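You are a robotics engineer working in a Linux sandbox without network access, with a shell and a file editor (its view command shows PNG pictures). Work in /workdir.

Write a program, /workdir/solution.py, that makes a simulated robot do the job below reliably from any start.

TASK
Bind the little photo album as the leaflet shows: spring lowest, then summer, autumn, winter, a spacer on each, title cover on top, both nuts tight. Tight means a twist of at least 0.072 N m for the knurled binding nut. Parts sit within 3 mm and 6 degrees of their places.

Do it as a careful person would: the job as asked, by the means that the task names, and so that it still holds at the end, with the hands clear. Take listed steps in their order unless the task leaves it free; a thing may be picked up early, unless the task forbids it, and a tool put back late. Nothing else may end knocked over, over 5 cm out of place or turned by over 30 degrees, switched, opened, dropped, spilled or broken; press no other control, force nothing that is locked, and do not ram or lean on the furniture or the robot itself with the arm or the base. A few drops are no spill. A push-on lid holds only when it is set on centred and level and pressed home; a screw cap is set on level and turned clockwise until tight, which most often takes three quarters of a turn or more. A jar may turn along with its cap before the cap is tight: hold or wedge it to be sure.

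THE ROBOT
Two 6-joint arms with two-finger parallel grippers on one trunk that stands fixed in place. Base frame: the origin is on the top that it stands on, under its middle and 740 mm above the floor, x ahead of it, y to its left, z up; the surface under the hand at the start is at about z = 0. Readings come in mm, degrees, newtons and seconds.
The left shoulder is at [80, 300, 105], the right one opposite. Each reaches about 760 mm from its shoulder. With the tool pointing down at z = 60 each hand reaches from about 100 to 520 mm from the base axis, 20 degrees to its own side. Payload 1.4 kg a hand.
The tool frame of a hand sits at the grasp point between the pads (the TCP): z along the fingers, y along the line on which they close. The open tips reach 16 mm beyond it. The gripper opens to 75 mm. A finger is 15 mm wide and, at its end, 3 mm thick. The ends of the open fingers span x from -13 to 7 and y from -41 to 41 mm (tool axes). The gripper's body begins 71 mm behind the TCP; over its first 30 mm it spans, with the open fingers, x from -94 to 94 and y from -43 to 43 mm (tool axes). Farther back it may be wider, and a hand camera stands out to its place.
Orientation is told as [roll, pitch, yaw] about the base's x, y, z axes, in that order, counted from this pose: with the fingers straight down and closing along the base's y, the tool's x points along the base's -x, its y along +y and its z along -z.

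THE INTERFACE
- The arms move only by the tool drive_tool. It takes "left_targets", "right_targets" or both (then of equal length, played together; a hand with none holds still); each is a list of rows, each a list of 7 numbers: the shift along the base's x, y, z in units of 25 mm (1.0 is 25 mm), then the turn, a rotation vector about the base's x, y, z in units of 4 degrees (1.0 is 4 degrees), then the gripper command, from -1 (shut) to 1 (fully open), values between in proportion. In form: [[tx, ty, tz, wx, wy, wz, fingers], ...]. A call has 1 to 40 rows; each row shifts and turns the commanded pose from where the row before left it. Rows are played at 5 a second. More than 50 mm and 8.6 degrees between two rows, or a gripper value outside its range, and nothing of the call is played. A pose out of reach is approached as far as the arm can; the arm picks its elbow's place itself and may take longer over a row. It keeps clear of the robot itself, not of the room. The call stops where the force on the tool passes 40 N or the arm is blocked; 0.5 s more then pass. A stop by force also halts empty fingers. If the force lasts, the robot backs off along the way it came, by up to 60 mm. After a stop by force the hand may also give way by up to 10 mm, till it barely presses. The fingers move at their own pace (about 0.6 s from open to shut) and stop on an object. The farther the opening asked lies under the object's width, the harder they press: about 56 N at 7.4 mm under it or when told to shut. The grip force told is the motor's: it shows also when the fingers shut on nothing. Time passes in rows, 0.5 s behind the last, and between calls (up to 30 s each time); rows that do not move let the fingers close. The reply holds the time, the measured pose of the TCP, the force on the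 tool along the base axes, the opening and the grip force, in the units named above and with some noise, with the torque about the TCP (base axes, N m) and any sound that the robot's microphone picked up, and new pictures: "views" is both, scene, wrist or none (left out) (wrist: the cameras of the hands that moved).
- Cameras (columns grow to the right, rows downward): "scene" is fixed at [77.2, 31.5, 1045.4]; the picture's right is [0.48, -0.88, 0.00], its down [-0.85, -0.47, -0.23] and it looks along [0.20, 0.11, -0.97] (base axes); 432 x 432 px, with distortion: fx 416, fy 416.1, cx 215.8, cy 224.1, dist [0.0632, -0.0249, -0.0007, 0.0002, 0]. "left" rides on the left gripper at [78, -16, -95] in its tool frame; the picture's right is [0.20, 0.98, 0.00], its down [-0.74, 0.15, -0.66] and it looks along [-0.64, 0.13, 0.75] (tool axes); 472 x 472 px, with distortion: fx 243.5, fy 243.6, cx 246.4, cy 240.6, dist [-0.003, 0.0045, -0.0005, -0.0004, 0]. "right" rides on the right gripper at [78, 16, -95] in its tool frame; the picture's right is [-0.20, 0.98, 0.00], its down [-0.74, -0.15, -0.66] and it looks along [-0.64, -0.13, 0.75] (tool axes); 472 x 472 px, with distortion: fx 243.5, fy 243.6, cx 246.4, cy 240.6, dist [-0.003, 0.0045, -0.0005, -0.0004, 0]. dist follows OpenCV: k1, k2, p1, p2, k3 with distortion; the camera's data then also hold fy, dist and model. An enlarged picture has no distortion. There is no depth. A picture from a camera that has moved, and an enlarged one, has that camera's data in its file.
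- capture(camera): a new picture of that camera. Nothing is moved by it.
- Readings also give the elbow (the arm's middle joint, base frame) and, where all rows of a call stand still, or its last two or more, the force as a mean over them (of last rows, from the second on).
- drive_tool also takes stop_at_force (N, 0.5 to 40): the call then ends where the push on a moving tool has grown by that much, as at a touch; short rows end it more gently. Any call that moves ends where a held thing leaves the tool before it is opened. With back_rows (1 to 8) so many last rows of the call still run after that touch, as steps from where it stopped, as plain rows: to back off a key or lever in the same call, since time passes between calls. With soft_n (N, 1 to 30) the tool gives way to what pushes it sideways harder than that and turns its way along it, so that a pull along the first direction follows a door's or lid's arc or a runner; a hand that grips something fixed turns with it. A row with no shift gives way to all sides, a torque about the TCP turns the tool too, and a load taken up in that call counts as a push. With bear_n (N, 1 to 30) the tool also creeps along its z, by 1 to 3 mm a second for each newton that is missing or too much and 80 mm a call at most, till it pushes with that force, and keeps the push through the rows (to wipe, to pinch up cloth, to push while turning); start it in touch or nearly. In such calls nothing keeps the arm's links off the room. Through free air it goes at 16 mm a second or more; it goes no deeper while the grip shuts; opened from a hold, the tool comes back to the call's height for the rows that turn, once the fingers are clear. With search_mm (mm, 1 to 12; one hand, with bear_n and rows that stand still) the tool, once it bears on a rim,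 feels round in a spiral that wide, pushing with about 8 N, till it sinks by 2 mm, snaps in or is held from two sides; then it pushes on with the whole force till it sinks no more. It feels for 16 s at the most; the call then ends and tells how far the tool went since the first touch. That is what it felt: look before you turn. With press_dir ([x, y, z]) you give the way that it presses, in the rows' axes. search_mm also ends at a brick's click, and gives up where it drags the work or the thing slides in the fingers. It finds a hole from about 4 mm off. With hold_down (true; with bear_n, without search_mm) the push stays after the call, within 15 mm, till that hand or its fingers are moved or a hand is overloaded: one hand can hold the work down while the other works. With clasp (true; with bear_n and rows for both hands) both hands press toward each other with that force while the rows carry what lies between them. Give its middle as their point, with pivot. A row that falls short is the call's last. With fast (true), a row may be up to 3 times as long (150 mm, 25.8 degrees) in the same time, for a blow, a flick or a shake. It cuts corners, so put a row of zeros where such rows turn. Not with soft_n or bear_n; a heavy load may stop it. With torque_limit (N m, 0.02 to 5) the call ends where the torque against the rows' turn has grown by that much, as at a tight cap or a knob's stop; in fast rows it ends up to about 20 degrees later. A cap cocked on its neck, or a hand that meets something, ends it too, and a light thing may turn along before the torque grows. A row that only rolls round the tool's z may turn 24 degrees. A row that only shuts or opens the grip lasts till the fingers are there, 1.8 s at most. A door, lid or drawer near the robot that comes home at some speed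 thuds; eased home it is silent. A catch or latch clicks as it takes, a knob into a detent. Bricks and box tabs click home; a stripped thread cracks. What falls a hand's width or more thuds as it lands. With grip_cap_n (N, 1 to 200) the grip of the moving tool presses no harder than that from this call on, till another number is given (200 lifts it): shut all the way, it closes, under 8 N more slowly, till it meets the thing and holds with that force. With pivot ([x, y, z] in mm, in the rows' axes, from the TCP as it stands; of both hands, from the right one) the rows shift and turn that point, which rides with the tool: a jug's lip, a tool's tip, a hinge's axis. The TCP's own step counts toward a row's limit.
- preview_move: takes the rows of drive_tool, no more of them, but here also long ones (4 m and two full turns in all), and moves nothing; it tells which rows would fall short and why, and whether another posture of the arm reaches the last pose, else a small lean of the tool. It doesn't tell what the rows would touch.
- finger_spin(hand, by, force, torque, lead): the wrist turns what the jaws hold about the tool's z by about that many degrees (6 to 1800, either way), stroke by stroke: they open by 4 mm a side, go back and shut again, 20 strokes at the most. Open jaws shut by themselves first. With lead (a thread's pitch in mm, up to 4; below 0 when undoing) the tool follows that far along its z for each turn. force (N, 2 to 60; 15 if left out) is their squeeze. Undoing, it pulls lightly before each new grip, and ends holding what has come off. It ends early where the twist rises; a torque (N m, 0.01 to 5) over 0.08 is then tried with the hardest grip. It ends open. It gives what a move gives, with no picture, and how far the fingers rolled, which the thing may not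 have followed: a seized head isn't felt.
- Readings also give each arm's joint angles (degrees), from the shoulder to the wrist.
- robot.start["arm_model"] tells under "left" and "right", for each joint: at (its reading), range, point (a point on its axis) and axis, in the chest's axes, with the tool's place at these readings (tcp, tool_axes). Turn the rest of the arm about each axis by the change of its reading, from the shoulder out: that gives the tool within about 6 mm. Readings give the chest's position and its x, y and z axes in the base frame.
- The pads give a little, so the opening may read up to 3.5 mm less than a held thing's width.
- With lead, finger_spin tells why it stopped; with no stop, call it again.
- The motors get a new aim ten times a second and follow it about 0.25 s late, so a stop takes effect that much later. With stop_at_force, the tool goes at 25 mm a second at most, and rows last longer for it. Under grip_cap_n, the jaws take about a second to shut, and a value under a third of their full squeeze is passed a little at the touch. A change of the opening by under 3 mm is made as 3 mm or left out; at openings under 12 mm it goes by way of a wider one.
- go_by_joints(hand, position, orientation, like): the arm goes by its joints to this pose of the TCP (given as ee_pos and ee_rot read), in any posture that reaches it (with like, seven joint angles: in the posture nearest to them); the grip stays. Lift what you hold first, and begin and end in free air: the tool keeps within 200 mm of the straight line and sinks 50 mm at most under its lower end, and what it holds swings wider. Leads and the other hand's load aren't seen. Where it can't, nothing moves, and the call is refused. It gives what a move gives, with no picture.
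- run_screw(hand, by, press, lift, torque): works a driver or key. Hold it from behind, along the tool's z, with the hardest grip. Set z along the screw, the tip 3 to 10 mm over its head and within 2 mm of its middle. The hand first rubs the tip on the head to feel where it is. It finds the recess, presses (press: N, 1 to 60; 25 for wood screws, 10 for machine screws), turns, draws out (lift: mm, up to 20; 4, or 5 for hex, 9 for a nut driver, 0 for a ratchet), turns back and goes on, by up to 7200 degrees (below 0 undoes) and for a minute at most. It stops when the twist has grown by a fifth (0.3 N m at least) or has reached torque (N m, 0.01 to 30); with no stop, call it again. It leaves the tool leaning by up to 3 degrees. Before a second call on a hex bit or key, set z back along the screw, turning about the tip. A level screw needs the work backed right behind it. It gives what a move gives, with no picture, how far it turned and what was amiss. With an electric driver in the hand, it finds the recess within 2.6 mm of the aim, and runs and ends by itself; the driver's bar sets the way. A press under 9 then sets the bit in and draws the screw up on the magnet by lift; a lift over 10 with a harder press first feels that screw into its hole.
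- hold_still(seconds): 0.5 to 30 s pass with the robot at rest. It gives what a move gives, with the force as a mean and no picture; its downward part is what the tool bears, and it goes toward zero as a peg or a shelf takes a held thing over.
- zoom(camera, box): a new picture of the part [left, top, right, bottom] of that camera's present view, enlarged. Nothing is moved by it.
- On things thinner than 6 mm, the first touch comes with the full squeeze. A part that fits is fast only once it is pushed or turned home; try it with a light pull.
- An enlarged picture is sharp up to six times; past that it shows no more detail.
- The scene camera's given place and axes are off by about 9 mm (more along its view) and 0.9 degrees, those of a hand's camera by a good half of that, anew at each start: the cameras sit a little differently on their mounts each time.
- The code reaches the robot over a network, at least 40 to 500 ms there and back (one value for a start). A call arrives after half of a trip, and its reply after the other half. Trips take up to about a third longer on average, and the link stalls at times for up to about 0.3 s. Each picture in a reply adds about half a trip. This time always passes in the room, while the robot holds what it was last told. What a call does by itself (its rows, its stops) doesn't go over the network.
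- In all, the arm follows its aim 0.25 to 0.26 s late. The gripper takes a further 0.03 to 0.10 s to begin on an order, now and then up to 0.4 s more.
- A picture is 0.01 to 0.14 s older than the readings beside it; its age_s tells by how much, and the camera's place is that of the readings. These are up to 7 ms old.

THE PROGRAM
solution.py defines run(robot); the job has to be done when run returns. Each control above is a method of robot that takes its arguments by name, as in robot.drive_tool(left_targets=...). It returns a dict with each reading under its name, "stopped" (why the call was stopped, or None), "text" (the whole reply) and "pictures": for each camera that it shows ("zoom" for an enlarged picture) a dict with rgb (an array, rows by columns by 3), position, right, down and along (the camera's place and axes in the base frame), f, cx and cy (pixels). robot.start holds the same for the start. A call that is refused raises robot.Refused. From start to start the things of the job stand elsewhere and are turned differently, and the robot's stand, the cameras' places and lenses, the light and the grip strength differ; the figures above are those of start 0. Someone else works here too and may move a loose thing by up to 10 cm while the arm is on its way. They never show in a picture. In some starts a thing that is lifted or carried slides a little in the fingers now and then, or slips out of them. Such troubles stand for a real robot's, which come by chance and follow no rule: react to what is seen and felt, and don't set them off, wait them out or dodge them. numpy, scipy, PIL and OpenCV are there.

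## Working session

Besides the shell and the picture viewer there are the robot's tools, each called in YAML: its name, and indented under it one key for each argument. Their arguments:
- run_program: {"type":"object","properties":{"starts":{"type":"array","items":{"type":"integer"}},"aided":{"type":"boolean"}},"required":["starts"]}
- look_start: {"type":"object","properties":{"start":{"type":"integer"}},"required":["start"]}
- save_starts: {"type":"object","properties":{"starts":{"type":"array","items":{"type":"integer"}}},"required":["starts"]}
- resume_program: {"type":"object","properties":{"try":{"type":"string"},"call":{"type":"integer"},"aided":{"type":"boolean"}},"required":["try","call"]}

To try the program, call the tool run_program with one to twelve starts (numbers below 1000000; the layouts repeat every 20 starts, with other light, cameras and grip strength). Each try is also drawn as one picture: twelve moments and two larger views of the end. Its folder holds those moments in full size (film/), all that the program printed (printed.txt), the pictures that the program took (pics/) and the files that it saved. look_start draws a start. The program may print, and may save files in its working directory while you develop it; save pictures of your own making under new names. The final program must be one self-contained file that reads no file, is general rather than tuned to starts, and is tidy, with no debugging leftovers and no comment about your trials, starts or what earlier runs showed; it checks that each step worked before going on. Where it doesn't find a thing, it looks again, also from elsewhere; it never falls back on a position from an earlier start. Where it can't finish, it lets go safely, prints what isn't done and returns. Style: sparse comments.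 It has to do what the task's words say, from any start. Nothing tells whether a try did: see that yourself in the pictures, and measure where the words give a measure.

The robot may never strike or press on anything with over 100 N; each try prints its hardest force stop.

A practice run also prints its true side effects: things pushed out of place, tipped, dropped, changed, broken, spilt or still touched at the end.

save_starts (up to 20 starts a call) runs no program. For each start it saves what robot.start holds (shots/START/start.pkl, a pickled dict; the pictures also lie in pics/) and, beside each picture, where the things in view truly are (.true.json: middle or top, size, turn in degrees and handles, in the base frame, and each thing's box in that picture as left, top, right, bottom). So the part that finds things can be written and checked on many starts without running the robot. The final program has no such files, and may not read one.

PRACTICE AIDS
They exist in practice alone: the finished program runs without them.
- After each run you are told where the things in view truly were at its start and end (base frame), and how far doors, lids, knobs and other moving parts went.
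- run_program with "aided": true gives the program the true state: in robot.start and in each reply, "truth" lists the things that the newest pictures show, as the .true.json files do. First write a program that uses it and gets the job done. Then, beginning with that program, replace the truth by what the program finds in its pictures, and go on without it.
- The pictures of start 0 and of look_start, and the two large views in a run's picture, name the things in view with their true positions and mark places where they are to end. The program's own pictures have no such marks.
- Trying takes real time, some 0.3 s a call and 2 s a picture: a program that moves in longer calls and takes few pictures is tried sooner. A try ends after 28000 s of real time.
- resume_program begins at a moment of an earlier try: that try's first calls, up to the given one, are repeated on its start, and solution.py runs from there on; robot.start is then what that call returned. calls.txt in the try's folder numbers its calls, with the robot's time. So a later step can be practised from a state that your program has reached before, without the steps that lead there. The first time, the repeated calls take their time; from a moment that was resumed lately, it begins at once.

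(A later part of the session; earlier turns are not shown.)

```bash
cd /workdir; ls; wc -l src/*; cat build.sh; cat src/a_head.py src/f_arm.py
```

```text
__pycache__
build.sh
dev
m1.png
m2.png
mont.py
pics
runs
shots
solution.py
src
start0
  109 src/a_head.py
  167 src/b_view.py
   68 src/c_jig.py
  114 src/d_parts.py
  122 src/e_nuts.py
  241 src/f_arm.py
  214 src/g_cell.py
  189 src/h_stack.py
  199 src/i_nuts.py
   75 src/t_base.py
   29 src/t_dev.py
   46 src/t_exp2.py
   15 src/t_exp3.py
   44 src/t_nutdata.py
   32 src/t_run.py
   90 src/t_stage1.py
   25 src/x_nut.py
 1779 total
#!/bin/bash
cd /workdir/src
python3 - "$@" <<'P'
import sys,glob
files=sorted(glob.glob('[a-i]_*.py'))+sys.argv[1:]
open('../solution.py','w').write('\n\n\n'.join(open(f).read().strip('\n') for f in files)+'\n')
P
python3 -m py_compile ../solution.py
"""Binds the photo album: pages, spacers and cover onto the posts, then both nuts.

The hand cameras measure everything. The jig's board gives their true poses, which calibrate
the arms; parts are found by colour and fitted by their edges, before and after each step.
Lengths are in mm and angles in degrees.
"""
import itertools
import pickle  #D

import cv2
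import numpy as np
from scipy.optimize import least_squares
from scipy.spatial.transform import Rotation

np.set_printoptions(precision=2, suppress=True, linewidth=200)  #D
LOG = []  #D
TRACE = open("trace.txt", "w", buffering=1) if __name__ != "lib" else None  #D
say = print  #D
def print(*a): say(*a, file=TRACE)  #D

# A part's frame lies between its holes on its top face, with y toward the bound end.
# The jig's frame lies between the posts at table height, with the same axes.
HALF_WIDTH, MARGIN = 28.0, 12.0
THICK = {"spring": 1.7, "summer": 1.7, "autumn": 1.7, "winter": 1.7, "spacer": 3.0, "title": 3.0}
PAGE_LENGTH, HOLE_X, HOLE_R = 150.0, 19.0, 3.0
MAT_Z, COVER_Z, REST_Z, POST_Z = 9.0, 12.0, 17.0, 42.0
NUT_R, NUT_H, FACE_R, BORE_R = 7.0, 12.0, 6.67, 2.85
ORDER = ["spring", "spacer", "summer", "spacer", "autumn", "spacer", "winter", "spacer", "title"]
OPEN = 75.0


class Failed(Exception):
    """The job cannot go on."""


class Lost(Exception):
    """A step went wrong and has to be begun anew; near is where to look for the thing."""

    def __init__(self, near):
        self.near = near[:3, 3]


def turn(vector):
    return cv2.Rodrigues(np.radians(np.asarray(vector, float)))[0]


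def turn_of(R):
    w = np.array([R[2, 1] - R[1, 2], R[0, 2] - R[2, 0], R[1, 0] - R[0, 1]]) / 2
    sin, cos = np.linalg.norm(w), (R[0, 0] + R[1, 1] + R[2, 2] - 1) / 2
    if cos < -0.9:
        return Rotation.from_matrix(R[:3, :3]).as_rotvec(degrees=True)
    return w * np.degrees(np.arctan2(sin, cos)) / max(sin, 1e-12)


def frame(place=(0, 0, 0), R=np.eye(3)):
    T = np.eye(4)
    T[:3, :3], T[:3, 3] = R, place
    return T


def shift(six):
    return frame(six[:3], turn(six[3:6]))


def six_of(T):
    return np.r_[T[:3, 3], turn_of(T)]


def inv(T):
    return frame(-T[:3, :3].T @ T[:3, 3], T[:3, :3].T)


def apply(T, points):
    return np.asarray(points, float) @ T[:3, :3].T + T[:3, 3]


def up(T, dz):
    return frame((0, 0, dz)) @ T


def level(place, yaw):
    return frame(place, turn((0, 0, yaw)))


def yaw_of(T):
    return np.degrees(np.arctan2(-T[0, 1], T[1, 1]))


def tilt_of(T):
    return np.degrees(np.arccos(np.clip(T[2, 2], -1, 1)))


def wrap(angle):
    return (angle + 180) % 360 - 180


def unit(v):
    return np.asarray(v, float) / (np.linalg.norm(v, axis=-1, keepdims=True) + 1e-12)


def apart(A, B):
    return np.linalg.norm(A[:3, 3] - B[:3, 3])


def hand(yaw, lean=0.0):
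    """Tool axes with the fingers down; a positive lean lowers the camera's side."""
    return turn((0, 0, yaw)) @ turn((0, -lean, 0)) @ np.diag([-1.0, 1.0, -1.0])


# The tool frame here lies between the very ends of the fingers.
TIP = np.array([0.0, 0.0, 16.0])
TIP_CORNER = np.array([5.5, 1.8, -1.0])
FINGER = np.array([[7.5, -1, 1.5], [-7, -1, 1.5], [7.5, 4, 1.5], [-7, 4, 1.5], [9, -1, -70], [-45, -1, -70],
                   [9, 36, -70], [-45, 36, -70]], float)
CALIBRATION_SLACK = np.array([7, 7, 7, 0.7, 0.7, 0.7, 1, 1, 1, 3, 3, 3, 10, 10, 6, 0.7, 0.7, 3])


class Arm:
    """An arm's joints, calibration and moves. Poses are true ones, in the table's frame."""

    def __init__(self, robot, side):
        self.robot, self.side, self.reading = robot, side, robot.start
        model = robot.start["arm_model"][side]
        used = np.linalg.norm(model["axis"], axis=1) > 0.5
        chest = frame(robot.start["chest position"], np.array(robot.start["chest axes"], float).T)
        self.q0, self.limits = np.array(model["at"])[used], np.array(model["range"])[used]
        self.pivots = apply(chest, np.array(model["point"])[used])
        self.axes = unit(np.array(model["axis"])[used] @ chest[:3, :3].T)
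        self.tcp0 = chest @ frame(model["tcp"], Rotation.from_matrix(np.array(model["tool_axes"]).T).as_matrix())
        self.used, self.base = used, self.pivots[0] * [1, 1, 0]
        first = View(robot.start["pictures"][side])
        self.lens, self.size = np.r_[first.f, first.c], first.rgb.shape[0]
        self.mount = inv(self.tcp()) @ first.pose
        self.tips = inv(self.mount) @ frame(TIP)
        self.errors, self.sightings = np.zeros(18), []
        self.grip, self.load, self.source = 1.0, None, None
        self.take(robot.start)

    def read(self, name):
        return np.array(self.reading[f"{self.side}_{name}"], float)

    def tcp(self):
        R = Rotation.from_euler("xyz", self.read("ee_rot"), degrees=True).as_matrix()
        return frame(self.read("ee_pos"), R @ hand(0))

    def chain(self, q):
        R, t, pivots, axes = np.eye(3), np.zeros(3), [], []
        for pivot, axis, angle in zip(self.pivots, self.axes, q - self.q0):
            pivots.append(R @ pivot + t)
            axes.append(R @ axis)
            Q = turn(axis * angle)
            R, t = R @ Q, t + R @ (pivot - Q @ pivot)
        return frame(t, R) @ self.tcp0, np.array(pivots), np.array(axes)

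    def joints_for(self, tcp, q):
        for _ in range(25):
            at, pivots, axes = self.chain(q)
            error = np.r_[tcp[:3, 3] - at[:3, 3], 200 * np.radians(turn_of(tcp @ inv(at)))]
            if np.linalg.norm(error) < 0.02:
                return q
            J = np.r_[np.cross(axes, at[:3, 3] - pivots).T, 200 * axes.T]
            step = np.degrees(np.linalg.solve(J.T @ J + 25 * np.eye(6), J.T @ error))
            q = q + step * min(1, 25 / np.abs(step).max())
        return None

    def joints(self, tcp):
        rough = self.read("joint angles")[self.used]
        q = self.joints_for(tcp, rough)
        return rough if q is None else q

    def take(self, reading):
        self.reading = reading
        self.q = self.joints(self.tcp())
        return not reading.get("stopped")

    def footing(self, errors):
        return frame(self.base) @ shift(errors[12:]) @ frame(-self.base)

    def camera_at(self, q, errors):
        return self.footing(errors) @ self.chain(q + errors[6:12])[0] @ shift(errors[:6]) @ self.mount

    def tool(self, q=None):
        return self.camera_at(self.q if q is None else q, self.errors) @ self.tips

    def azimuth(self, point):
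        return np.degrees(np.arctan2(point[1] - self.base[1], point[0] - self.base[0]))

    def solve(self, tool, near=None):
        """Joint readings that put the tool there and their margin to the limits."""
        e = self.errors
        tcp = inv(self.footing(e)) @ tool @ inv(shift(e[:6]) @ self.mount @ self.tips)
        if near is None:
            sign, azimuth = np.sign(self.axes[0, 2]), self.azimuth(tool[:3, 3])
            near = np.array([sign * azimuth, 25, 85, 60, 90, -sign * wrap(yaw_of(tool) - azimuth)])
        q = self.joints_for(tcp, near + e[6:12])
        if q is None:
            return None, -99.0
        q = q - e[6:12]
        return q, min((q - self.limits[:, 0]).min(), (self.limits[:, 1] - q).min())

    def bulk(self, q):
        """Spheres (x, y, z, radius) round the camera, the gripper's body and the wrist."""
        tool = self.tool(q)
        body = apply(tool, [[-72, 0, -107], [-20, 62, -95], [-20, -62, -95], inv(self.tips)[:3, 3]])
        wrist = apply(self.footing(self.errors), self.chain(q + self.errors[6:12])[1][3:5])
        return np.c_[np.r_[body, wrist], [25, 22, 22, 24, 42, 42]]

    def calibrate(self):
        """Fits mount, joint and base errors to all true camera poses that were measured."""
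        def misfit(errors):
            gaps = [six_of(inv(self.camera_at(q, errors)) @ true) for q, true in self.sightings]
            return np.r_[(np.array(gaps) / [0.8, 0.8, 0.8, 0.15, 0.15, 0.15]).ravel(), errors / CALIBRATION_SLACK]
        self.errors = least_squares(misfit, self.errors, loss="soft_l1", f_scale=2, x_scale=CALIBRATION_SLACK,
                                    max_nfev=15).x

    def look(self, point=None, zoom=2.0, between=False):
        """A picture of the hand's camera, enlarged round a point. The fingers hide nothing between them."""
        if point is None:
            view = View(self.robot.capture(camera=self.side)["pictures"][self.side])
        else:
            local = apply(inv(self.tool() @ inv(self.tips)), point)
            half = int(self.size / zoom / 2)
            u, v = np.clip(local[:2] / max(local[2], 1) * self.lens[:2] + self.lens[2:], half, self.size - half)
            box = [int(u) - half, int(v) - half, int(u) + half, int(v) + half]
            view = View(self.robot.zoom(camera=self.side, box=box)["pictures"]["zoom"])
            view.zoom = view.f[0] / self.lens[0]
        view.q = self.q = self.joints(view.pose @ inv(self.mount))
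        view.pose = self.camera_at(view.q, self.errors)
        view.tool = view.pose @ self.tips
        half_gap = self.read("grip_width") / 2
        for side in () if between else (1, -1):
            view.hide(apply(view.tool, (FINGER + [0, half_gap, 0]) * [1, side, 1]))
        view.hide(apply(view.tool, list(itertools.product((34, -90), (-80, 80), (-86, -95)))))
        view.side, view.n, view.width = self.side, len(LOG), 2 * half_gap  #D
        LOG.append(view)  #D
        return view

    def measure_tips(self, views):
        """Places the fingertips in the camera's frame from pictures with the fingers open."""
        view = views[-1]
        light = cv2.GaussianBlur(np.max([v.rgb.mean(2) for v in views], 0), (0, 0), 0.7)
        half_gap = self.read("grip_width") / 2
        corners = np.array([TIP_CORNER + [0, half_gap, 0]] * 2) * [[1, -1, 1], [1, 1, 1]]
        expected, marks = view.pixels(apply(view.pose @ self.tips, corners)), []
        for u, v in expected.astype(int):
            reach = int(40 * view.zoom)
            top, left = max(v - reach, 0), max(u - reach, 0)
            patch = cv2.resize(light[top:v + reach, left:u + reach], None, fx=4, fy=4, interpolation=cv2.INTER_CUBIC)
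            dark, bright = np.percentile(patch[-8:], 8), np.percentile(patch, 60)
            count, labels, stats, _ = cv2.connectedComponentsWithStats(np.uint8(patch < dark + 0.3 * (bright - dark)))
            fingers = [k for k in range(1, count) if stats[k, 1] + stats[k, 3] == len(patch) and stats[k, 1] > 0]
            if not fingers or bright < 1.5 * dark:
                return False
            rows, columns = np.nonzero(labels == max(fingers, key=lambda k: stats[k, 3]))
            end = rows <= rows.min() + 3 * view.zoom
            marks.append([left + (columns[end].mean() + 0.5) / 4 - 0.5, top + rows.min() / 4 - 0.5])
        fit = least_squares(lambda d: (view.pixels(apply(view.pose @ self.tips, corners + d)) - marks).ravel(),
                            np.zeros(3))
        print("tips", self.side, fit.x, fit.fun, np.array(marks).ravel())  #D
        if np.abs(fit.fun).max() > 1.8 * view.zoom or np.linalg.norm(fit.x) > 25:
            return False
        self.tips = self.tips @ frame(fit.x)
        return True

    def drive(self, steps, **options):
        rows = [[*(np.asarray(s[:3]) / 25).tolist(), *(np.asarray(s[3:]) / 4).tolist(), self.grip] for s in steps]
        for k in range(0, len(rows), 40):
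            played = self.take(self.robot.drive_tool(**{f"{self.side}_targets": rows[k:k + 40]}, **options))
            if not played:
                print("stopped", self.reading["stopped"], self.read("grip_width"))  #D
                self.take(self.robot.hold_still(seconds=1))
            if self.load and self.read("grip_width") < 0.6 * self.load:
                self.load = None
                raise Lost(self.tool())
            if not played:
                return False
        return True

    def fingers(self, width):
        self.grip, self.load = float(np.clip(2 * width / OPEN - 1, -1, 1)), None
        self.drive([np.zeros(6)] * 3)

    def grasp(self, width, force):
        """Shuts the fingers and tells whether they hold something of that width."""
        self.grip = -1.0
        self.drive([np.zeros(6)] * 3, grip_cap_n=force)
        print("   width", self.read("grip_width"), self.read("grip_force"))  #D
        if -4 < self.read("grip_width") - width < 2:
            self.load = width
        return self.load is not None

    def route(self, goal):
        """Joint readings along a straight way, or along a swing of the joints where there is none."""
        q, start = self.q, self.tool()
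        span, twist = goal[:3, 3] - start[:3, 3], turn_of(goal @ inv(start))
        short = np.linalg.norm(span) < 60 and np.linalg.norm(twist) < 20
        end, margin = self.solve(goal, q if short else None)
        if margin < 0:
            raise Failed(f"the {self.side} arm cannot reach {np.round(goal[:3, 3])}")
        n = 2 + int(np.linalg.norm(span) / 25 + np.linalg.norm(twist) / 8)
        way = [q]
        for s in np.arange(1, n + 1) / n:
            step, margin = self.solve(frame(start[:3, 3] + s * span, turn(s * twist) @ start[:3, :3]), way[-1])
            if margin < 0:
                break
            way.append(step)
        return np.array(way if np.abs(way[-1] - end).max() < 1 and len(way) > n else [q, end])

    def move(self, goal, pace=28.0, **options):
        """One eased move of at most pace mm a row; it ends a few millimetres off, as the joints stick."""
        way = self.route(goal)
        knots = np.linspace(0, 1, len(way))
        for n in itertools.count(1):
            ease = (1 - np.cos(np.linspace(0, np.pi, n + 1))) / 2
            tcps = [self.chain(q)[0] for q in np.array([np.interp(ease, knots, j) for j in way.T]).T]
            steps = np.array([np.r_[b[:3, 3] - a[:3, 3], turn_of(b @ inv(a))] for a, b in zip(tcps, tcps[1:])])
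            if (np.linalg.norm(steps.reshape(n, 2, 3), axis=2) <= [pace, min(8, 0.3 * pace + 2)]).all():
                return self.drive(np.r_[steps, np.zeros((2, 6))], **options)

    def twist(self, place, yaw, sink=0.0, **options):
        """Turns the upright tool about a place until it has that yaw from the arm's own direction."""
        start = wrap(yaw_of(self.tool()) - self.azimuth(place))
        first, q, tcps = self.tool(), self.q, [self.chain(self.q)[0]]
        n = 2 + int(abs(yaw - start) / 6.5)
        lean = turn_of(first[:3, :3] @ hand(self.azimuth(place) + start).T)
        for s in np.arange(1, n + 1) / n:
            rest = max(0.0, 1 - 4 * s)
            R = turn(rest * lean) @ hand(self.azimuth(place) + start + s * (yaw - start))
            q, margin = self.solve(frame(place + rest * (first[:3, 3] - place) - [0, 0, s * sink], R), q)
            if margin < 0:
                break
            tcps.append(self.chain(q)[0])
        steps = [np.r_[b[:3, 3] - a[:3, 3], turn_of(b @ inv(a))] for a, b in zip(tcps, tcps[1:])]
        return self.drive(steps + [np.zeros(6)] * 2, **options)

    def nudge(self, goal, gain=0.8, **options):
        """Part of the way to a pose close by; turns too small to matter are left out."""
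        at = self.tool()
        twist = turn_of(goal @ inv(at))
        twist *= np.clip(np.linalg.norm(twist) / 0.6, 0.3, 1)
        return self.move(frame(at[:3, 3] + gain * (goal - at)[:3, 3], turn(gain * twist) @ at[:3, :3]), 4, **options)

    def settle(self, goal, tolerance=1.0, tries=5):
        for _ in range(tries):
            at = self.tool()
            print("      settle", six_of(inv(level(goal[:3, 3], 0)) @ at)[:3], turn_of(at @ inv(goal)))  #D
            if apart(at, goal) < tolerance and np.linalg.norm(turn_of(goal @ inv(at))) < tolerance:
                return True
            self.nudge(goal)
        return False
```

```bash
cd /workdir; cat src/g_cell.py
```

```text
SAFE_Z = 80.0


class Cell:
    """Both arms at the table: getting about, calibrating and finding things."""

    def __init__(self, robot):
        self.arms = [Arm(robot, "left"), Arm(robot, "right")]
        self.jig, self.top, self.busy, self.surveyed = None, None, None, []
        self.known, self.nutted, self.not_nuts = {kind: [] for kind in [*TINTS, "nut"]}, [], []

    def clearance(self, arm, q):
        """The hand's distance from the table, the album, the leaflet and the walls behind it."""
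        balls, least = arm.bulk(q), np.inf
        for jig in [level((300, y, 0), 0) for y in (-110, 250)] if self.jig is None else [self.jig]:
            x, y, z = apply(inv(jig), balls[:, :3]).T
            side = np.abs(y + 63)
            album = np.max([np.abs(x) - 30, side - 78, z - 46], 0)
            leaflet = np.maximum((205 + 0.55 * z - x) * 0.87, side - 215)
            walls = (635 - x - side) * 0.7
            least = min(least, (np.min([z - 15, album, leaflet, walls], 0) - balls[:, 3]).min())
        return least

    def ease(self, arm, tools):
        """The least margin to the joints' limits at and above these poses; below zero if one is barred."""
        least = 99.0
        for tool in tools + [up(tool, SAFE_Z + 5 - tool[2, 3]) for tool in tools]:
            q, margin = arm.solve(tool)
            if margin < 0 or self.clearance(arm, q) < 3:
                return -1.0
            least = min(least, margin)
        return least

    def vantages(self, arm, point, distance, swings=(0, 45, -45, 90, -90), slant=0):
        found = []
        for swing, lean in itertools.product(swings, (-10, 5, 20, 35, 50)):
            R = hand(arm.azimuth(point) + swing, lean)
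            camera = frame(R=R) @ inv(arm.tips)
            ray = camera[:3, :3] @ unit([0, -0.42, 1])
            tool = frame(point - distance * ray - camera[:3, 3], R)
            if tool[2, 3] < 65 or np.linalg.norm(tool[:2, 3] - arm.base[:2]) < 150:
                continue
            q, margin = arm.solve(tool)
            if margin > 4 and self.clearance(arm, q) > 15:
                found.append((abs(np.degrees(np.arccos(-ray[2])) - slant) + 0.08 * abs(swing), tool))
        return [tool for _, tool in sorted(found, key=lambda f: f[0])]

    def rise(self, arm, height=SAFE_Z):
        at = arm.tool()
        while at[2, 3] < height - 6 and arm.solve(up(at, height - at[2, 3]), arm.q)[1] < 0:
            height -= 8
        if at[2, 3] < height - 6:
            arm.move(up(at, height - at[2, 3]), 14)

    def cross(self, arm, goal):
        """Goes to a pose in free air, drawing the arm in first if the straight way is tight."""
        gaps = [self.clearance(arm, q) for q in arm.route(goal)]
        stops = [goal]
        if min(gaps) < min(gaps[0], gaps[-1], 3) - 4:
            print("   detour", np.round(gaps))  #D
            stops = [self.drawn_in(arm, arm.azimuth(pose[:3, 3])) for pose in (arm.tool(), goal)] + stops
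        for stop in stops:
            if not arm.move(stop, 20):
                raise Lost(arm.tool())

    def drawn_in(self, arm, azimuth):
        return frame(arm.base + turn((0, 0, azimuth)) @ [210, 0, 150], hand(azimuth, 15))

    def travel(self, arm, goal):
        """Up, across and down, with the other arm out of the way."""
        if self.busy not in (None, arm):
            self.park(self.busy)
        self.busy, at = arm, arm.tool()
        if np.linalg.norm((goal - at)[:2, 3]) > 20 or np.linalg.norm(turn_of(goal @ inv(at))) > 12:
            self.rise(arm)
            self.cross(arm, up(goal, max(0, SAFE_Z - goal[2, 3])))
        if apart(arm.tool(), goal) > (3 if goal[2, 3] < SAFE_Z else 15):
            arm.move(goal, 12)

    def park(self, arm):
        for azimuth in np.sign(arm.base[1]) * np.array([60, 45, 30, 15, 0, -10]):
            pose = self.drawn_in(arm, azimuth)
            q, margin = arm.solve(pose)
            if margin > 2 and self.clearance(arm, q) > 30:
                break
        self.rise(arm)
        if apart(arm.tool(), pose) > 30:
            self.cross(arm, pose)
        self.busy = None if self.busy is arm else self.busy

    def let_go(self, arm, near):
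        """Puts what the hand holds back where it was taken, opens and rises; tells where to look for it."""
        try:
            if arm.load:
                self.travel(arm, up(arm.source, 10))
                arm.settle(up(arm.source, 0.5), 1.5)
                near = arm.source[:3, 3]
        except Lost as lost:
            near = lost.near
        arm.fingers(min(OPEN, arm.read("grip_width") + 14))
        self.rise(arm)
        arm.fingers(OPEN)
        return near

    def sight(self, arm, view, search=False):
        """Adds the camera's true pose, as the jig tells it, to the arm's calibration."""
        seen = find_jig(view) if search else fit_jig(view, self.jig, (14, 8, 5, 3, 2, 1.5))
        print("sight", view.n, arm.side, getattr(view, "info", None), None if seen is None or self.jig is None else six_of(inv(self.jig) @ seen))  #D
        if seen is None:
            return False
        if self.jig is None:
            self.jig = level(seen[:3, 3] * [1, 1, 0], yaw_of(seen))
        arm.sightings.append((view.q, self.jig @ inv(seen) @ view.pose))
        arm.calibrate()
        return True

    def calibrate(self, arm):
        side = np.sign(arm.base[1])
        rows = (-63, -63 + side * 70, -63 + side * 140)
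        spots = [np.array([320, side * y, 0]) for y in (80, 250, -80)]
        if self.jig is not None:
            spots = [apply(self.jig, (20, y, 0)) for y in rows] + spots
        for spot in spots:
            poses = self.vantages(arm, spot, 330)
            if poses:
                self.travel(arm, poses[0])
                if self.sight(arm, arm.look(), True):
                    break
        else:
            raise Failed("the jig was not found")
        self.park(self.arms[arm is self.arms[0]])
        close = []
        for swing, distance, x in ((0, 230, 50), (50, 260, -10), (90, 210, 20), (-50, 260, 60), (-90, 210, 0),
                                   (0, 300, 10)):
            for y in rows:
                poses = self.vantages(arm, apply(self.jig, (x, y, 0)), distance, (swing,))
                if poses:
                    self.travel(arm, poses[0])
                    self.sight(arm, arm.look())
                    close.append(arm.look(arm.tool()[:3, 3], 2))
                    break
        if len(arm.sightings) < 3 or not arm.measure_tips(close):
            raise Failed(f"the {arm.side} arm could not be calibrated")

    def note(self, kind, pose):
        self.forget(kind, pose)
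        self.known[kind].append(pose)

    def forget(self, kind, pose):
        self.known[kind] = [p for p in self.known[kind] if kind in ("spacer", "nut") and apart(p, pose) > 12]

    def scan(self, view, kind, centre, half, z):
        """Parts of this kind that lie round the centre with their top near z, but not on the stack."""
        found = []
        for score, guess in spot_parts(view, kind, np.r_[centre[:2], z], half):
            pose, share = fit_part(view, kind, guess, np.array([3, 3, 4, 1.5, 1.5, 4]))
            stacked = np.linalg.norm((pose - self.jig)[:2, 3]) < 15 and pose[2, 3] < POST_Z - 2
            if share > (0.82 if kind == "spacer" else 0.72) and not stacked:
                print("   found", kind, view.n, six_of(inv(self.jig) @ pose), round(float(score), 2), view.info)  #D
                if all(apart(pose, other) > 12 for other in found):
                    found.append(pose)
                if kind != "spacer":
                    break
        return found

    def scan_nuts(self, view):
        """Rough places of what may be loose nuts."""
        for post in self.nutted:
            view.hide(apply(self.jig, post + np.array(list(itertools.product((-11, 11), (-11, 11), (30, 54))))))
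        found = [frame(middle) for middle in spot_nuts(view)]
        print("   nuts", view.n, [(inv(self.jig) @ nut)[:2, 3].round() for nut in found])  #D
        return [nut for nut in found if (inv(self.jig) @ nut)[0, 3] < 235
                and all(apart(nut, other) > 12 for other in self.not_nuts)]

    def approach(self, spot, distances, skip=0, slant=0):
        """Brings a hand's camera to one of the best vantages of a spot and gives that arm."""
        arms = sorted(self.arms, key=lambda arm: np.linalg.norm(spot - arm.base) - 60 * (arm is self.busy))
        for arm, distance in itertools.product(arms, distances):
            poses = self.vantages(arm, spot, distance, slant=slant)
            if poses:
                self.travel(arm, poses[skip % len(poses)])
                return arm
        return None

    def survey(self, spot, kinds, sought, skip):
        """Looks at a spot on the table and notes what lies round it; the sought thing may lie at any height."""
        arm = self.approach(spot, (300, 260, 340), skip)
        view = arm and arm.look()
        for kind in kinds if arm else ():
            for z in (REST_Z, MAT_Z, 0, 28, 40) if kind == sought else (REST_Z,):
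                found = self.scan_nuts(view) if kind == "nut" else self.scan(view, kind, spot, 200, z + THICK[kind])
                for pose in found:
                    self.note(kind, pose)
                if found or kind == "nut":
                    break

    def locate(self, kind, wanted, near=None):
        """Where a thing of this kind lies; looks about till one is seen."""
        spots = [(60, -63), (20, -340), (20, 220), (-60, -300), (110, -340), (-60, 220), (120, 220),
                 (-90, -63), (20, -200), (20, 90), (20, -460), (20, 340)]
        spots = [apply(self.jig, (x, y, 0)) for x, y in spots]
        if near is not None:
            self.known[kind] = []
            spots = [near * [1, 1, 0]] * 2 + sorted(spots, key=lambda spot: np.linalg.norm(spot - near))
        else:
            spots.sort(key=lambda spot: sum(np.linalg.norm(spot - s) < 1 for s in self.surveyed))
        for spot in spots * 2:
            if self.known[kind]:
                return min(self.known[kind], key=lambda pose: apart(pose, self.jig if near is None else frame(near)))
            visits = sum(np.linalg.norm(spot - s) < 1 for s in self.surveyed)
            self.surveyed.append(spot)
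            self.survey(spot, [k for k in wanted if k in ("spacer", "nut") or not self.known[k]],
                        kind if near is not None or visits else None, 2 * visits)
        raise Failed(f"no {kind} was found")
```

```bash
cd /workdir; cat src/h_stack.py src/i_nuts.py
```

```text
PART_GRIP_N = 18
ON_REST = np.array([5, 5, 4, 1.5, 1.5, 4])
IN_HAND = np.array([2, 4, 3, 6, 3, 3])
ON_POSTS = np.array([1, 1, 4, 1, 1, 1.5])


class Stacker(Cell):
    """Puts the pages, spacers and the cover on the posts."""

    def seat(self, layer):
        """The layer's pose in the jig's frame."""
        return frame((0, 0, COVER_Z + sum(THICK[kind] for kind in ORDER[:layer + 1])))

    def plan_grip(self, kind, part, layer):
        """The arm and the tool's pose on the part that reach both its place and the posts."""
        options = []
        for arm, yaw, lean, back in itertools.product(self.arms, (-90, 90), (0, 8, 15, 22, 30, -8, -15, -22),
                                                      (0,) if kind == "spacer" else (0, 20, 40, 60)):
            cost = 0.25 * abs(lean) + 0.3 * back
            if options and cost - 12 > min(options)[0]:
                continue
            grip = frame((0, -back, -THICK[kind] / 2), hand(yaw, lean)) @ frame((0, 0, 3.5))
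            margin = self.ease(arm, [part @ grip, self.jig @ self.seat(layer) @ grip])
            if margin > 3:
                options.append((cost - min(margin, 12), len(options), arm, grip))
                options[-1] += ((yaw, lean, back, margin),)  #D
        if not options:
            raise Failed(f"the {kind} is out of reach")
        print("plan", kind, min(options)[2].side, min(options)[4])  #D
        return min(options)[2:4]

    def refit(self, view, kind, part):
        pose, share = fit_part(view, kind, part, ON_REST, 5)
        print("   refit", view.n, view.info, six_of(inv(part) @ pose))  #D
        if share > 0.65:
            return pose
        for pose in self.scan(view, kind, part[:3, 3], 110, part[2, 3]):
            if apart(pose, part) < 20:
                flipped = kind == "spacer" and abs(wrap(yaw_of(pose) - yaw_of(part))) > 90
                return pose @ level((0, 0, 0), 180 * flipped)
        raise Lost(part)

    def pick(self, arm, kind, part, grip):
        """Takes the part by its long edges; gives its pose in the tool's frame."""
        arm.grip = 0.9
        self.travel(arm, up(part @ grip, 35))
        part = self.refit(arm.look(), kind, part)
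        arm.move(up(part @ grip, 10), 8)
        for _ in range(4):
            part = self.refit(arm.look(part[:3, 3], between=True), kind, part)
            error = six_of(inv(part) @ arm.tool() @ inv(grip))
            print("   grip error", error)  #D
            if (np.abs(error) < [1.5, 2, 0.9, 2, 1.5, 1.5]).all():
                break
            if np.linalg.norm(error[:2]) > 4:
                arm.settle(up(part @ grip, 10), 2)
            arm.settle(part @ grip, 0.9)
        if not arm.grasp(2 * HALF_WIDTH, PART_GRIP_N):
            raise Lost(part)
        arm.source = arm.tool()
        held = inv(arm.source) @ part
        arm.move(up(arm.source, 25), 6)
        return self.in_hand(arm, kind, held)

    def in_hand(self, arm, kind, held, holes=True):
        view = arm.look((arm.tool() @ held)[:3, 3], between=True)
        for error_mm in (2, 5, 9):
            pose, share = fit_part(view, kind, view.tool @ held, IN_HAND * error_mm / 4, error_mm, holes)
            print("   in hand", view.n, view.info, six_of(inv(view.tool @ held) @ pose))  #D
            if share > 0.65:
                return inv(view.tool) @ pose
        raise Lost(view.tool)

    def track_jig(self, view, jig):
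        """The jig's pose as this picture shows it, free of the arm's errors."""
        for reaches in ((3, 2, 1.5), (8, 5, 3, 2, 1.5), (20, 12, 8, 5, 3, 2, 1.5)):
            seen = fit_jig(view, jig, reaches)
            print("   jig", view.n, getattr(view, "info", None), None if seen is None else six_of(inv(jig) @ seen))  #D
            if seen is not None:
                return seen
        raise Lost(view.tool)

    def observe(self, arm, kind, held, jig):
        holes = (inv(jig) @ arm.tool() @ held)[2, 3] > POST_Z + THICK[kind] + 0.5
        held, view = self.in_hand(arm, kind, held, bool(holes)), arm.look()
        view.hide(apply(view.tool @ held, corners(kind, 2)))
        jig = self.track_jig(view, jig)
        offset = six_of(inv(jig) @ view.tool @ held)
        print("   offset", offset, arm.read("force"))  #D
        return held, jig, offset

    def thread(self, arm, kind, held, layer):
        """Brings the holes over the posts and lowers the part on them."""
        jig, touch, tilt = self.jig, POST_Z + THICK[kind], np.zeros(2)

        def goal(z):
            return jig @ shift([0, 0, z, *np.clip(tilt, -1.5, 1.5), 0]) @ inv(held)

        self.travel(arm, goal(touch + 16))
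        pushes = 0
        for _ in range(20):
            held, jig, offset = self.observe(arm, kind, held, jig)
            gap, tilt = offset[2] - touch, offset[3:5]
            miss = np.linalg.norm(offset[:2]) + abs(offset[5]) * 0.3
            if gap < -2.5 and miss < 2:
                break
            if gap > 6 or miss > 2.5 and gap > 1:
                arm.settle(goal(touch + 4), 1.2, 3)
            elif pushes >= 4 or miss > 3:
                arm.move(up(arm.tool(), 12 + 2 * pushes), 6)
                pushes = 0
            elif gap > 1:
                arm.nudge(goal(touch - (1 if miss > 1.4 else 3.5)), 0.9)
            else:
                arm.nudge(goal(offset[2] - (1.5 if miss > 1.4 and gap > -1 else 3)), 1)
                pushes += 1
        else:
            raise Lost(arm.tool())
        tips = apply(inv(held), [[6, 0, 0], [-6, 0, 0]])[:, 2].min()
        low = self.seat(layer)[2, 3] + max(0, -tips - THICK[kind]) + 0.5
        for _ in range(4):
            z = (inv(jig) @ arm.tool() @ held)[2, 3]
            if z < low + 1.2:
                break
            arm.nudge(goal(max(low, z - 14)), 0.9)
        arm.fingers(68)
        arm.move(up(arm.tool(), POST_Z + 12 - arm.tool()[2, 3]), 8)

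    def on_posts(self, arm, layer):
        """The layer's pose on the jig if the posts are seen to pass through it, else None."""
        kind, seat = ORDER[layer], self.seat(layer)
        try:
            jig = self.track_jig(arm.look(), self.jig)
        except Lost:
            return None
        view = arm.look((jig @ seat)[:3, 3])
        for lift in (0, 5, 10, 16):
            if seat[2, 3] + lift < POST_Z:
                pose, share = fit_part(view, kind, jig @ up(seat, lift), ON_POSTS * (3 if lift else 1), 3, False)
                offset = six_of(inv(jig @ seat) @ pose)
                print("   seated", view.n, view.info, offset)  #D
                if share > 0.7 and np.linalg.norm(offset[:2]) < 2.5 and abs(offset[5]) < 3.5 and offset[2] > -1.5:
                    return inv(jig) @ pose
        return None

    def press(self, arm, layer):
        """Pushes the top layer down with the shut fingers between the posts."""
        tools = [self.jig @ self.seat(layer) @ frame(R=hand(yaw)) for yaw in (0, 30, -30, 60, -60)]
        tool = max(tools, key=lambda tool: self.ease(arm, [tool]))
        self.travel(arm, up(tool, POST_Z + 8 - tool[2, 3]))
        arm.fingers(0)
        arm.settle(up(tool, POST_Z + 3 - tool[2, 3]), 1.5)
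        arm.move(up(tool, -5), 3)
        arm.move(up(tool, POST_Z + 12 - tool[2, 3]), 8)
        arm.fingers(68)

    def is_home(self, arm, layer, above):
        """Checks that the layer lies on the stack, from elsewhere if need be, and presses it down if it is high."""
        others = self.vantages(arm, apply(self.jig, (0, 0, 25)), 190, (0, 60, -60))[:2]
        for pose in [None] * above + others:
            if pose is not None:
                self.travel(arm, pose)
            for _ in range(3):
                seen = self.on_posts(arm, layer)
                if seen is None:
                    break
                if seen[2, 3] < self.seat(layer)[2, 3] + 2.5:
                    self.top = seen
                    return True
                self.press(arm, layer)
        return False

    def stack(self, layer):
        kind, near = ORDER[layer], None
        for _ in range(6):
            part = self.locate(kind, set(ORDER[layer:]), near)
            self.forget(kind, part)
            if kind == "spacer" and abs(wrap(yaw_of(part) - yaw_of(self.jig))) > 90:
                part = part @ level((0, 0, 0), 180)
            arm, grip = self.plan_grip(kind, part, layer)
            try:
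                self.thread(arm, kind, self.pick(arm, kind, part, grip), layer)
                near, above = self.jig[:3, 3], True
            except Lost as lost:
                print("LOST", kind, arm.load, lost.near)  #D
                near, above = self.let_go(arm, lost.near), False
            if np.linalg.norm((near - self.jig[:3, 3])[:2]) < 70 and self.is_home(arm, layer, above):
                return
        raise Failed(f"the {kind} could not be put on")
NUT_GRIP_N, NUT_OPEN, NUT_DEPTH = 15, 26, 2.5
POSTS = [np.array([x, 0.0, 0.0]) for x in (HOLE_X, -HOLE_X)]
RELAYS = [(-58, -168), (70, -165), (70, -65), (70, 35), (-58, 40)]
NUT_HELD = np.array([1.5, 1.5, 1.5, 3, 3, 0.1])


class Binder(Stacker):
    """Screws the nuts on the posts."""

    def inspect(self, rough):
        """A nut's pose from a close look, and that picture."""
        blobs = 0
        for skip in (0, 2, 5):
            arm = self.approach(rough[:3, 3], (190, 230, 280), skip, 30)
            view = arm and arm.look(rough[:3, 3], 2.5)
            middle = arm and spot_near(view, rough, 30)
            if middle is not None:
                blobs += 1
                nut, share = pose_nut(view, middle)
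                print("inspect", view.n, view.info, six_of(inv(self.jig) @ nut), round(share, 2), view.alt[:4])  #D
                if share > 0.6:
                    return nut, view
            elif skip and not blobs:
                raise Lost(rough)
        self.not_nuts.append(rough)
        raise Lost(rough)

    def crowding(self, view, nut, tool):
        """How likely a finger is to come down on a board's edge, a block or the other nut."""
        foot = np.array(list(itertools.product(range(-12, 13, 3), (-24, -20, -16, -12, 12, 16, 20, 24), [0])))
        foot = apply(level(tool[:3, 3] * [1, 1, 0] + [0, 0, MAT_Z], yaw_of(tool)), foot)
        uv = view.pixels(foot)[None]
        blue, seen = is_blue(view.at(uv)), view.sees(uv)
        cost = 300 * (blue & seen).mean() if nut[2, 3] < 11 else 15 * (~blue & seen).mean()
        return cost + sum(100 * (np.linalg.norm((foot - other[:3, 3])[:, :2], axis=1).min() < NUT_R)
                          for other in self.known["nut"])

    def over_post(self, arm, post):
        """The upright tool at the post that leaves the wrist most room to turn, and its margin."""
        place = apply(self.jig, post + [0, 0, POST_Z - 5])
        best = -99.0, None
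        for swing in (0, 15, -15, 30, -30):
            tools = [frame(place, hand(arm.azimuth(place) + swing + spin)) for spin in (0, 60, -60)]
            best = max(best, (min(self.ease(arm, tools), 15) - 0.05 * abs(swing), tools[0]), key=lambda b: b[0])
        return best

    def relay_pose(self, arm, screwer, held):
        """The tool's pose that sets the held nut most upright on the mat, and the tilt that remains."""
        options = []
        for (x, y), swing, lean in itertools.product(RELAYS, range(-120, 121, 30), (0, 15, -15, 30, -30, 35, -35)):
            spot = apply(self.jig, (x, y, MAT_Z))
            R = hand(arm.azimuth(spot) + swing, lean)
            tilt = np.arccos(min(1, abs((R @ held[:3, 2])[2])))
            height = NUT_H / 2 * np.cos(tilt) + NUT_R * np.sin(tilt)
            tool = frame(spot + [0, 0, height] - R @ held[:3, 3], R)
            cost = np.degrees(tilt) + 0.1 * abs(lean) + 0.05 * abs(swing) + 0.01 * apart(tool, arm.tool())
            options.append((cost, len(options), tool, np.degrees(tilt), spot))
        for _, _, tool, tilt, spot in sorted(options):
            upright = frame(spot + [0, 0, 3], hand(screwer.azimuth(spot)))
            if all(np.linalg.norm(other[:3, 3] - spot) > 45 for other in self.known["nut"]) \
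                    and self.ease(arm, [tool]) > 5 and self.ease(screwer, [upright]) > 8:
                return tool, tilt
        return None, 90.0

    def plan_nut(self, view, nut, screwer, failed):
        """The arm and grip for a nut, and whether it can go straight to the post."""
        options, axis = [], np.degrees(np.arctan2(nut[1, 2], nut[0, 2]))
        for arm in self.arms:
            yaws = arm.azimuth(nut[:3, 3]) + np.arange(-120, 121, 15) if stands(nut) else axis + np.arange(0, 360, 90)
            for yaw, lean in itertools.product(yaws, (0, 15, -15, 30, -30)):
                tool = frame(nut[:3, 3], hand(yaw, lean)) @ frame((0, 0, NUT_DEPTH))
                direct = stands(nut) and lean == 0 and arm is screwer
                rights = stands(nut) or abs(lean) == 30 and abs(tool[:3, 1] @ nut[:3, 2]) < 0.5
                cost = (0 if direct else 30 if rights else 70) + 0.2 * abs(lean) + self.crowding(view, nut, tool)
                cost += 0.04 * abs(wrap(yaw - arm.azimuth(nut[:3, 3]))) + 8 * (lean < 0) * stands(nut)
                cost += sum(25 * (apart(tool, f) < 8 and abs(tool[:3, 1] @ f[:3, 1]) > 0.85) for f in failed)
                cost += self.bias(nut, tool)  #D
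                options.append((cost, len(options), arm, tool, direct, rights))
        for cost, _, arm, tool, direct, rights in sorted(options):
            if self.ease(arm, [tool, tool @ frame((0, 0, -30))]) > 3:
                relay, tilt = (tool, 0) if direct else self.relay_pose(arm, screwer, inv(tool) @ nut)
                if relay is not None and (tilt < 38 or not rights):
                    print("plan nut", arm.side, round(cost), yaw_of(tool), tilt_of(tool), direct, rights, tilt)  #D
                    return arm, tool, direct
        raise Failed("a nut is out of reach")

    def bias(self, nut, tool): return 0  #D

    def refit_nut(self, arm, nut, slack, error_mm):
        view = arm.look(nut[:3, 3], 3)
        pose, share = fit_nut(view, nut, slack, error_mm)
        print("   nut", view.n, getattr(view, "info", None), (pose - nut)[:3, 3], round(tilt_of(pose), 1), round(share, 2))  #D
        return pose, share

    def pick_nut(self, arm, nut, tool):
        """Takes the nut; gives its pose in the tool's frame."""
        slack, offset = STANDING if stands(nut) else LYING, (tool - nut)[:3, 3]
        arm.grip = 0.5
        self.travel(arm, tool @ frame((0, 0, -30)))
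        view = arm.look(nut[:3, 3], 2.5)
        places, middle = [nut[:3, 3]], spot_near(view, nut, 25)
        if middle is not None:
            places.append(view.pose[:3, 3] + unit(middle - view.pose[:3, 3]) * apart(view.pose, nut))
        fits = [fit_nut(view, frame(place, nut[:3, :3]), slack, 4) for place in places]
        seen, share = max(fits, key=lambda fit: fit[1])
        print("   nut", view.n, getattr(view, "info", None), (seen - nut)[:3, 3], round(share, 2))  #D
        if share < 0.55:
            raise Lost(nut)
        if not stands(nut):
            tool = level((0, 0, 0), wrap(2 * (yaw_of(seen) - yaw_of(nut))) / 2) @ tool
        nut, tool = seen, frame(seen[:3, 3] + offset, tool[:3, :3])
        arm.grip = 2 * NUT_OPEN / OPEN - 1
        arm.settle(tool @ frame((0, 0, -14)), 1.5)
        for k in range(5):
            seen, share = self.refit_nut(arm, nut, slack / 2, 2.5)
            if share < 0.4:
                raise Lost(nut)
            nut, tool = seen, frame(seen[:3, 3] + offset, tool[:3, :3])
            error = (inv(tool) @ arm.tool())[:3, 3]
            print("   grip error", error, turn_of(inv(tool) @ arm.tool()))  #D
            if (np.abs(error) < np.array([0.9, 1.5, 1.0]) + 0.2 * k).all():
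                break
            if np.linalg.norm(error[:2]) > 3.5:
                arm.settle(tool @ frame((0, 0, -14)), 1.5)
            arm.settle(tool, 0.8)
        else:
            raise Lost(nut)
        if not arm.grasp(2 * NUT_R - 0.5, NUT_GRIP_N):
            raise Lost(nut)
        arm.source = arm.tool()
        held = inv(arm.source) @ nut
        arm.move(up(arm.source, 25), 6)
        return self.nut_in_hand(arm, held)

    def nut_in_hand(self, arm, held):
        view = arm.look((arm.tool() @ held)[:3, 3], 4)
        for error_mm in (1.5, 4):
            pose, share = fit_nut(view, view.tool @ held, NUT_HELD * error_mm / 1.5, error_mm)
            print("   in hand", view.n, getattr(view, "info", None), (inv(view.tool) @ pose)[:3, 2:].T.ravel(), round(share, 2))  #D
            if share > 0.45:
                return inv(view.tool) @ pose
        raise Lost(view.tool)

    def relay(self, arm, screwer, held):
        """Sets the nut down on the jig's mat; gives its place."""
        tool, _ = self.relay_pose(arm, screwer, held)
        if tool is None:
            raise Lost(arm.tool())
        self.travel(arm, up(tool, 12))
        held = self.nut_in_hand(arm, held)
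        axis = abs((tool @ held)[2, 2])
        tool = up(tool, MAT_Z + NUT_H / 2 * axis + NUT_R * np.sqrt(1 - min(axis, 1) ** 2) - (tool @ held)[2, 3])
        arm.settle(up(tool, -0.3), 1.2, 4)
        arm.fingers(NUT_OPEN + 4)
        arm.move(arm.tool() @ frame((0, 0, -30)), 6)
        arm.grip = 1.0
        return frame((tool @ held)[:3, 3] * [1, 1, 0] + [0, 0, MAT_Z + NUT_H / 2])

    def fetch(self, screwer):
        """Gets a nut upright into that hand; gives its pose in the tool's frame."""
        near, rough, failed = None, None, []
        for _ in range(12):
            rough = self.locate("nut", ["nut"], near) if rough is None else rough
            self.forget("nut", rough)
            tool = None
            try:
                nut, view = self.inspect(rough)
                self.forget("nut", nut)
                arm, tool, direct = self.plan_nut(view, nut, screwer, failed)
                held = self.pick_nut(arm, nut, tool)
                if direct and abs(held[2, 2]) > 0.99:
                    return held
                rough = self.relay(arm, screwer, held)
            except Lost as lost:
                print("LOST nut", lost.near)  #D
                failed += [] if tool is None else [tool]
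                near, rough = self.let_go(self.busy, lost.near), None
        raise Failed("no nut could be taken")

    def set_on(self, arm, held, post, tool):
        """Brings the bore over the post and lowers the nut till it rests there."""
        jig, end = self.jig, np.array([0, 0, np.copysign(NUT_H / 2, held[2, 2])])

        def goal(z):
            return frame(apply(jig, post + [0, 0, z]) - tool[:3, :3] @ apply(held, end), tool[:3, :3])

        self.travel(arm, goal(POST_Z + 14))
        for k in range(9):
            held, view = self.nut_in_hand(arm, held), arm.look()
            jig = self.track_jig(view, jig)
            offset = apply(inv(jig) @ view.tool @ held, end) - post - [0, 0, POST_Z]
            print("   offset", offset, arm.read("force"), round(180 - tilt_of(view.tool), 1))  #D
            arm.look(apply(jig, post + [0, 0, POST_Z]), 3, True).jig = jig  #D
            if offset[2] > 6 or np.linalg.norm(offset[:2]) > 2:
                arm.settle(goal(POST_Z + 3), 1.0, 3)
            elif k >= 6 or offset[2] < -2: break
            else:
                arm.nudge(goal(POST_Z + min(offset[2], 1.5) - 2.5), 1)
        return held, jig
```

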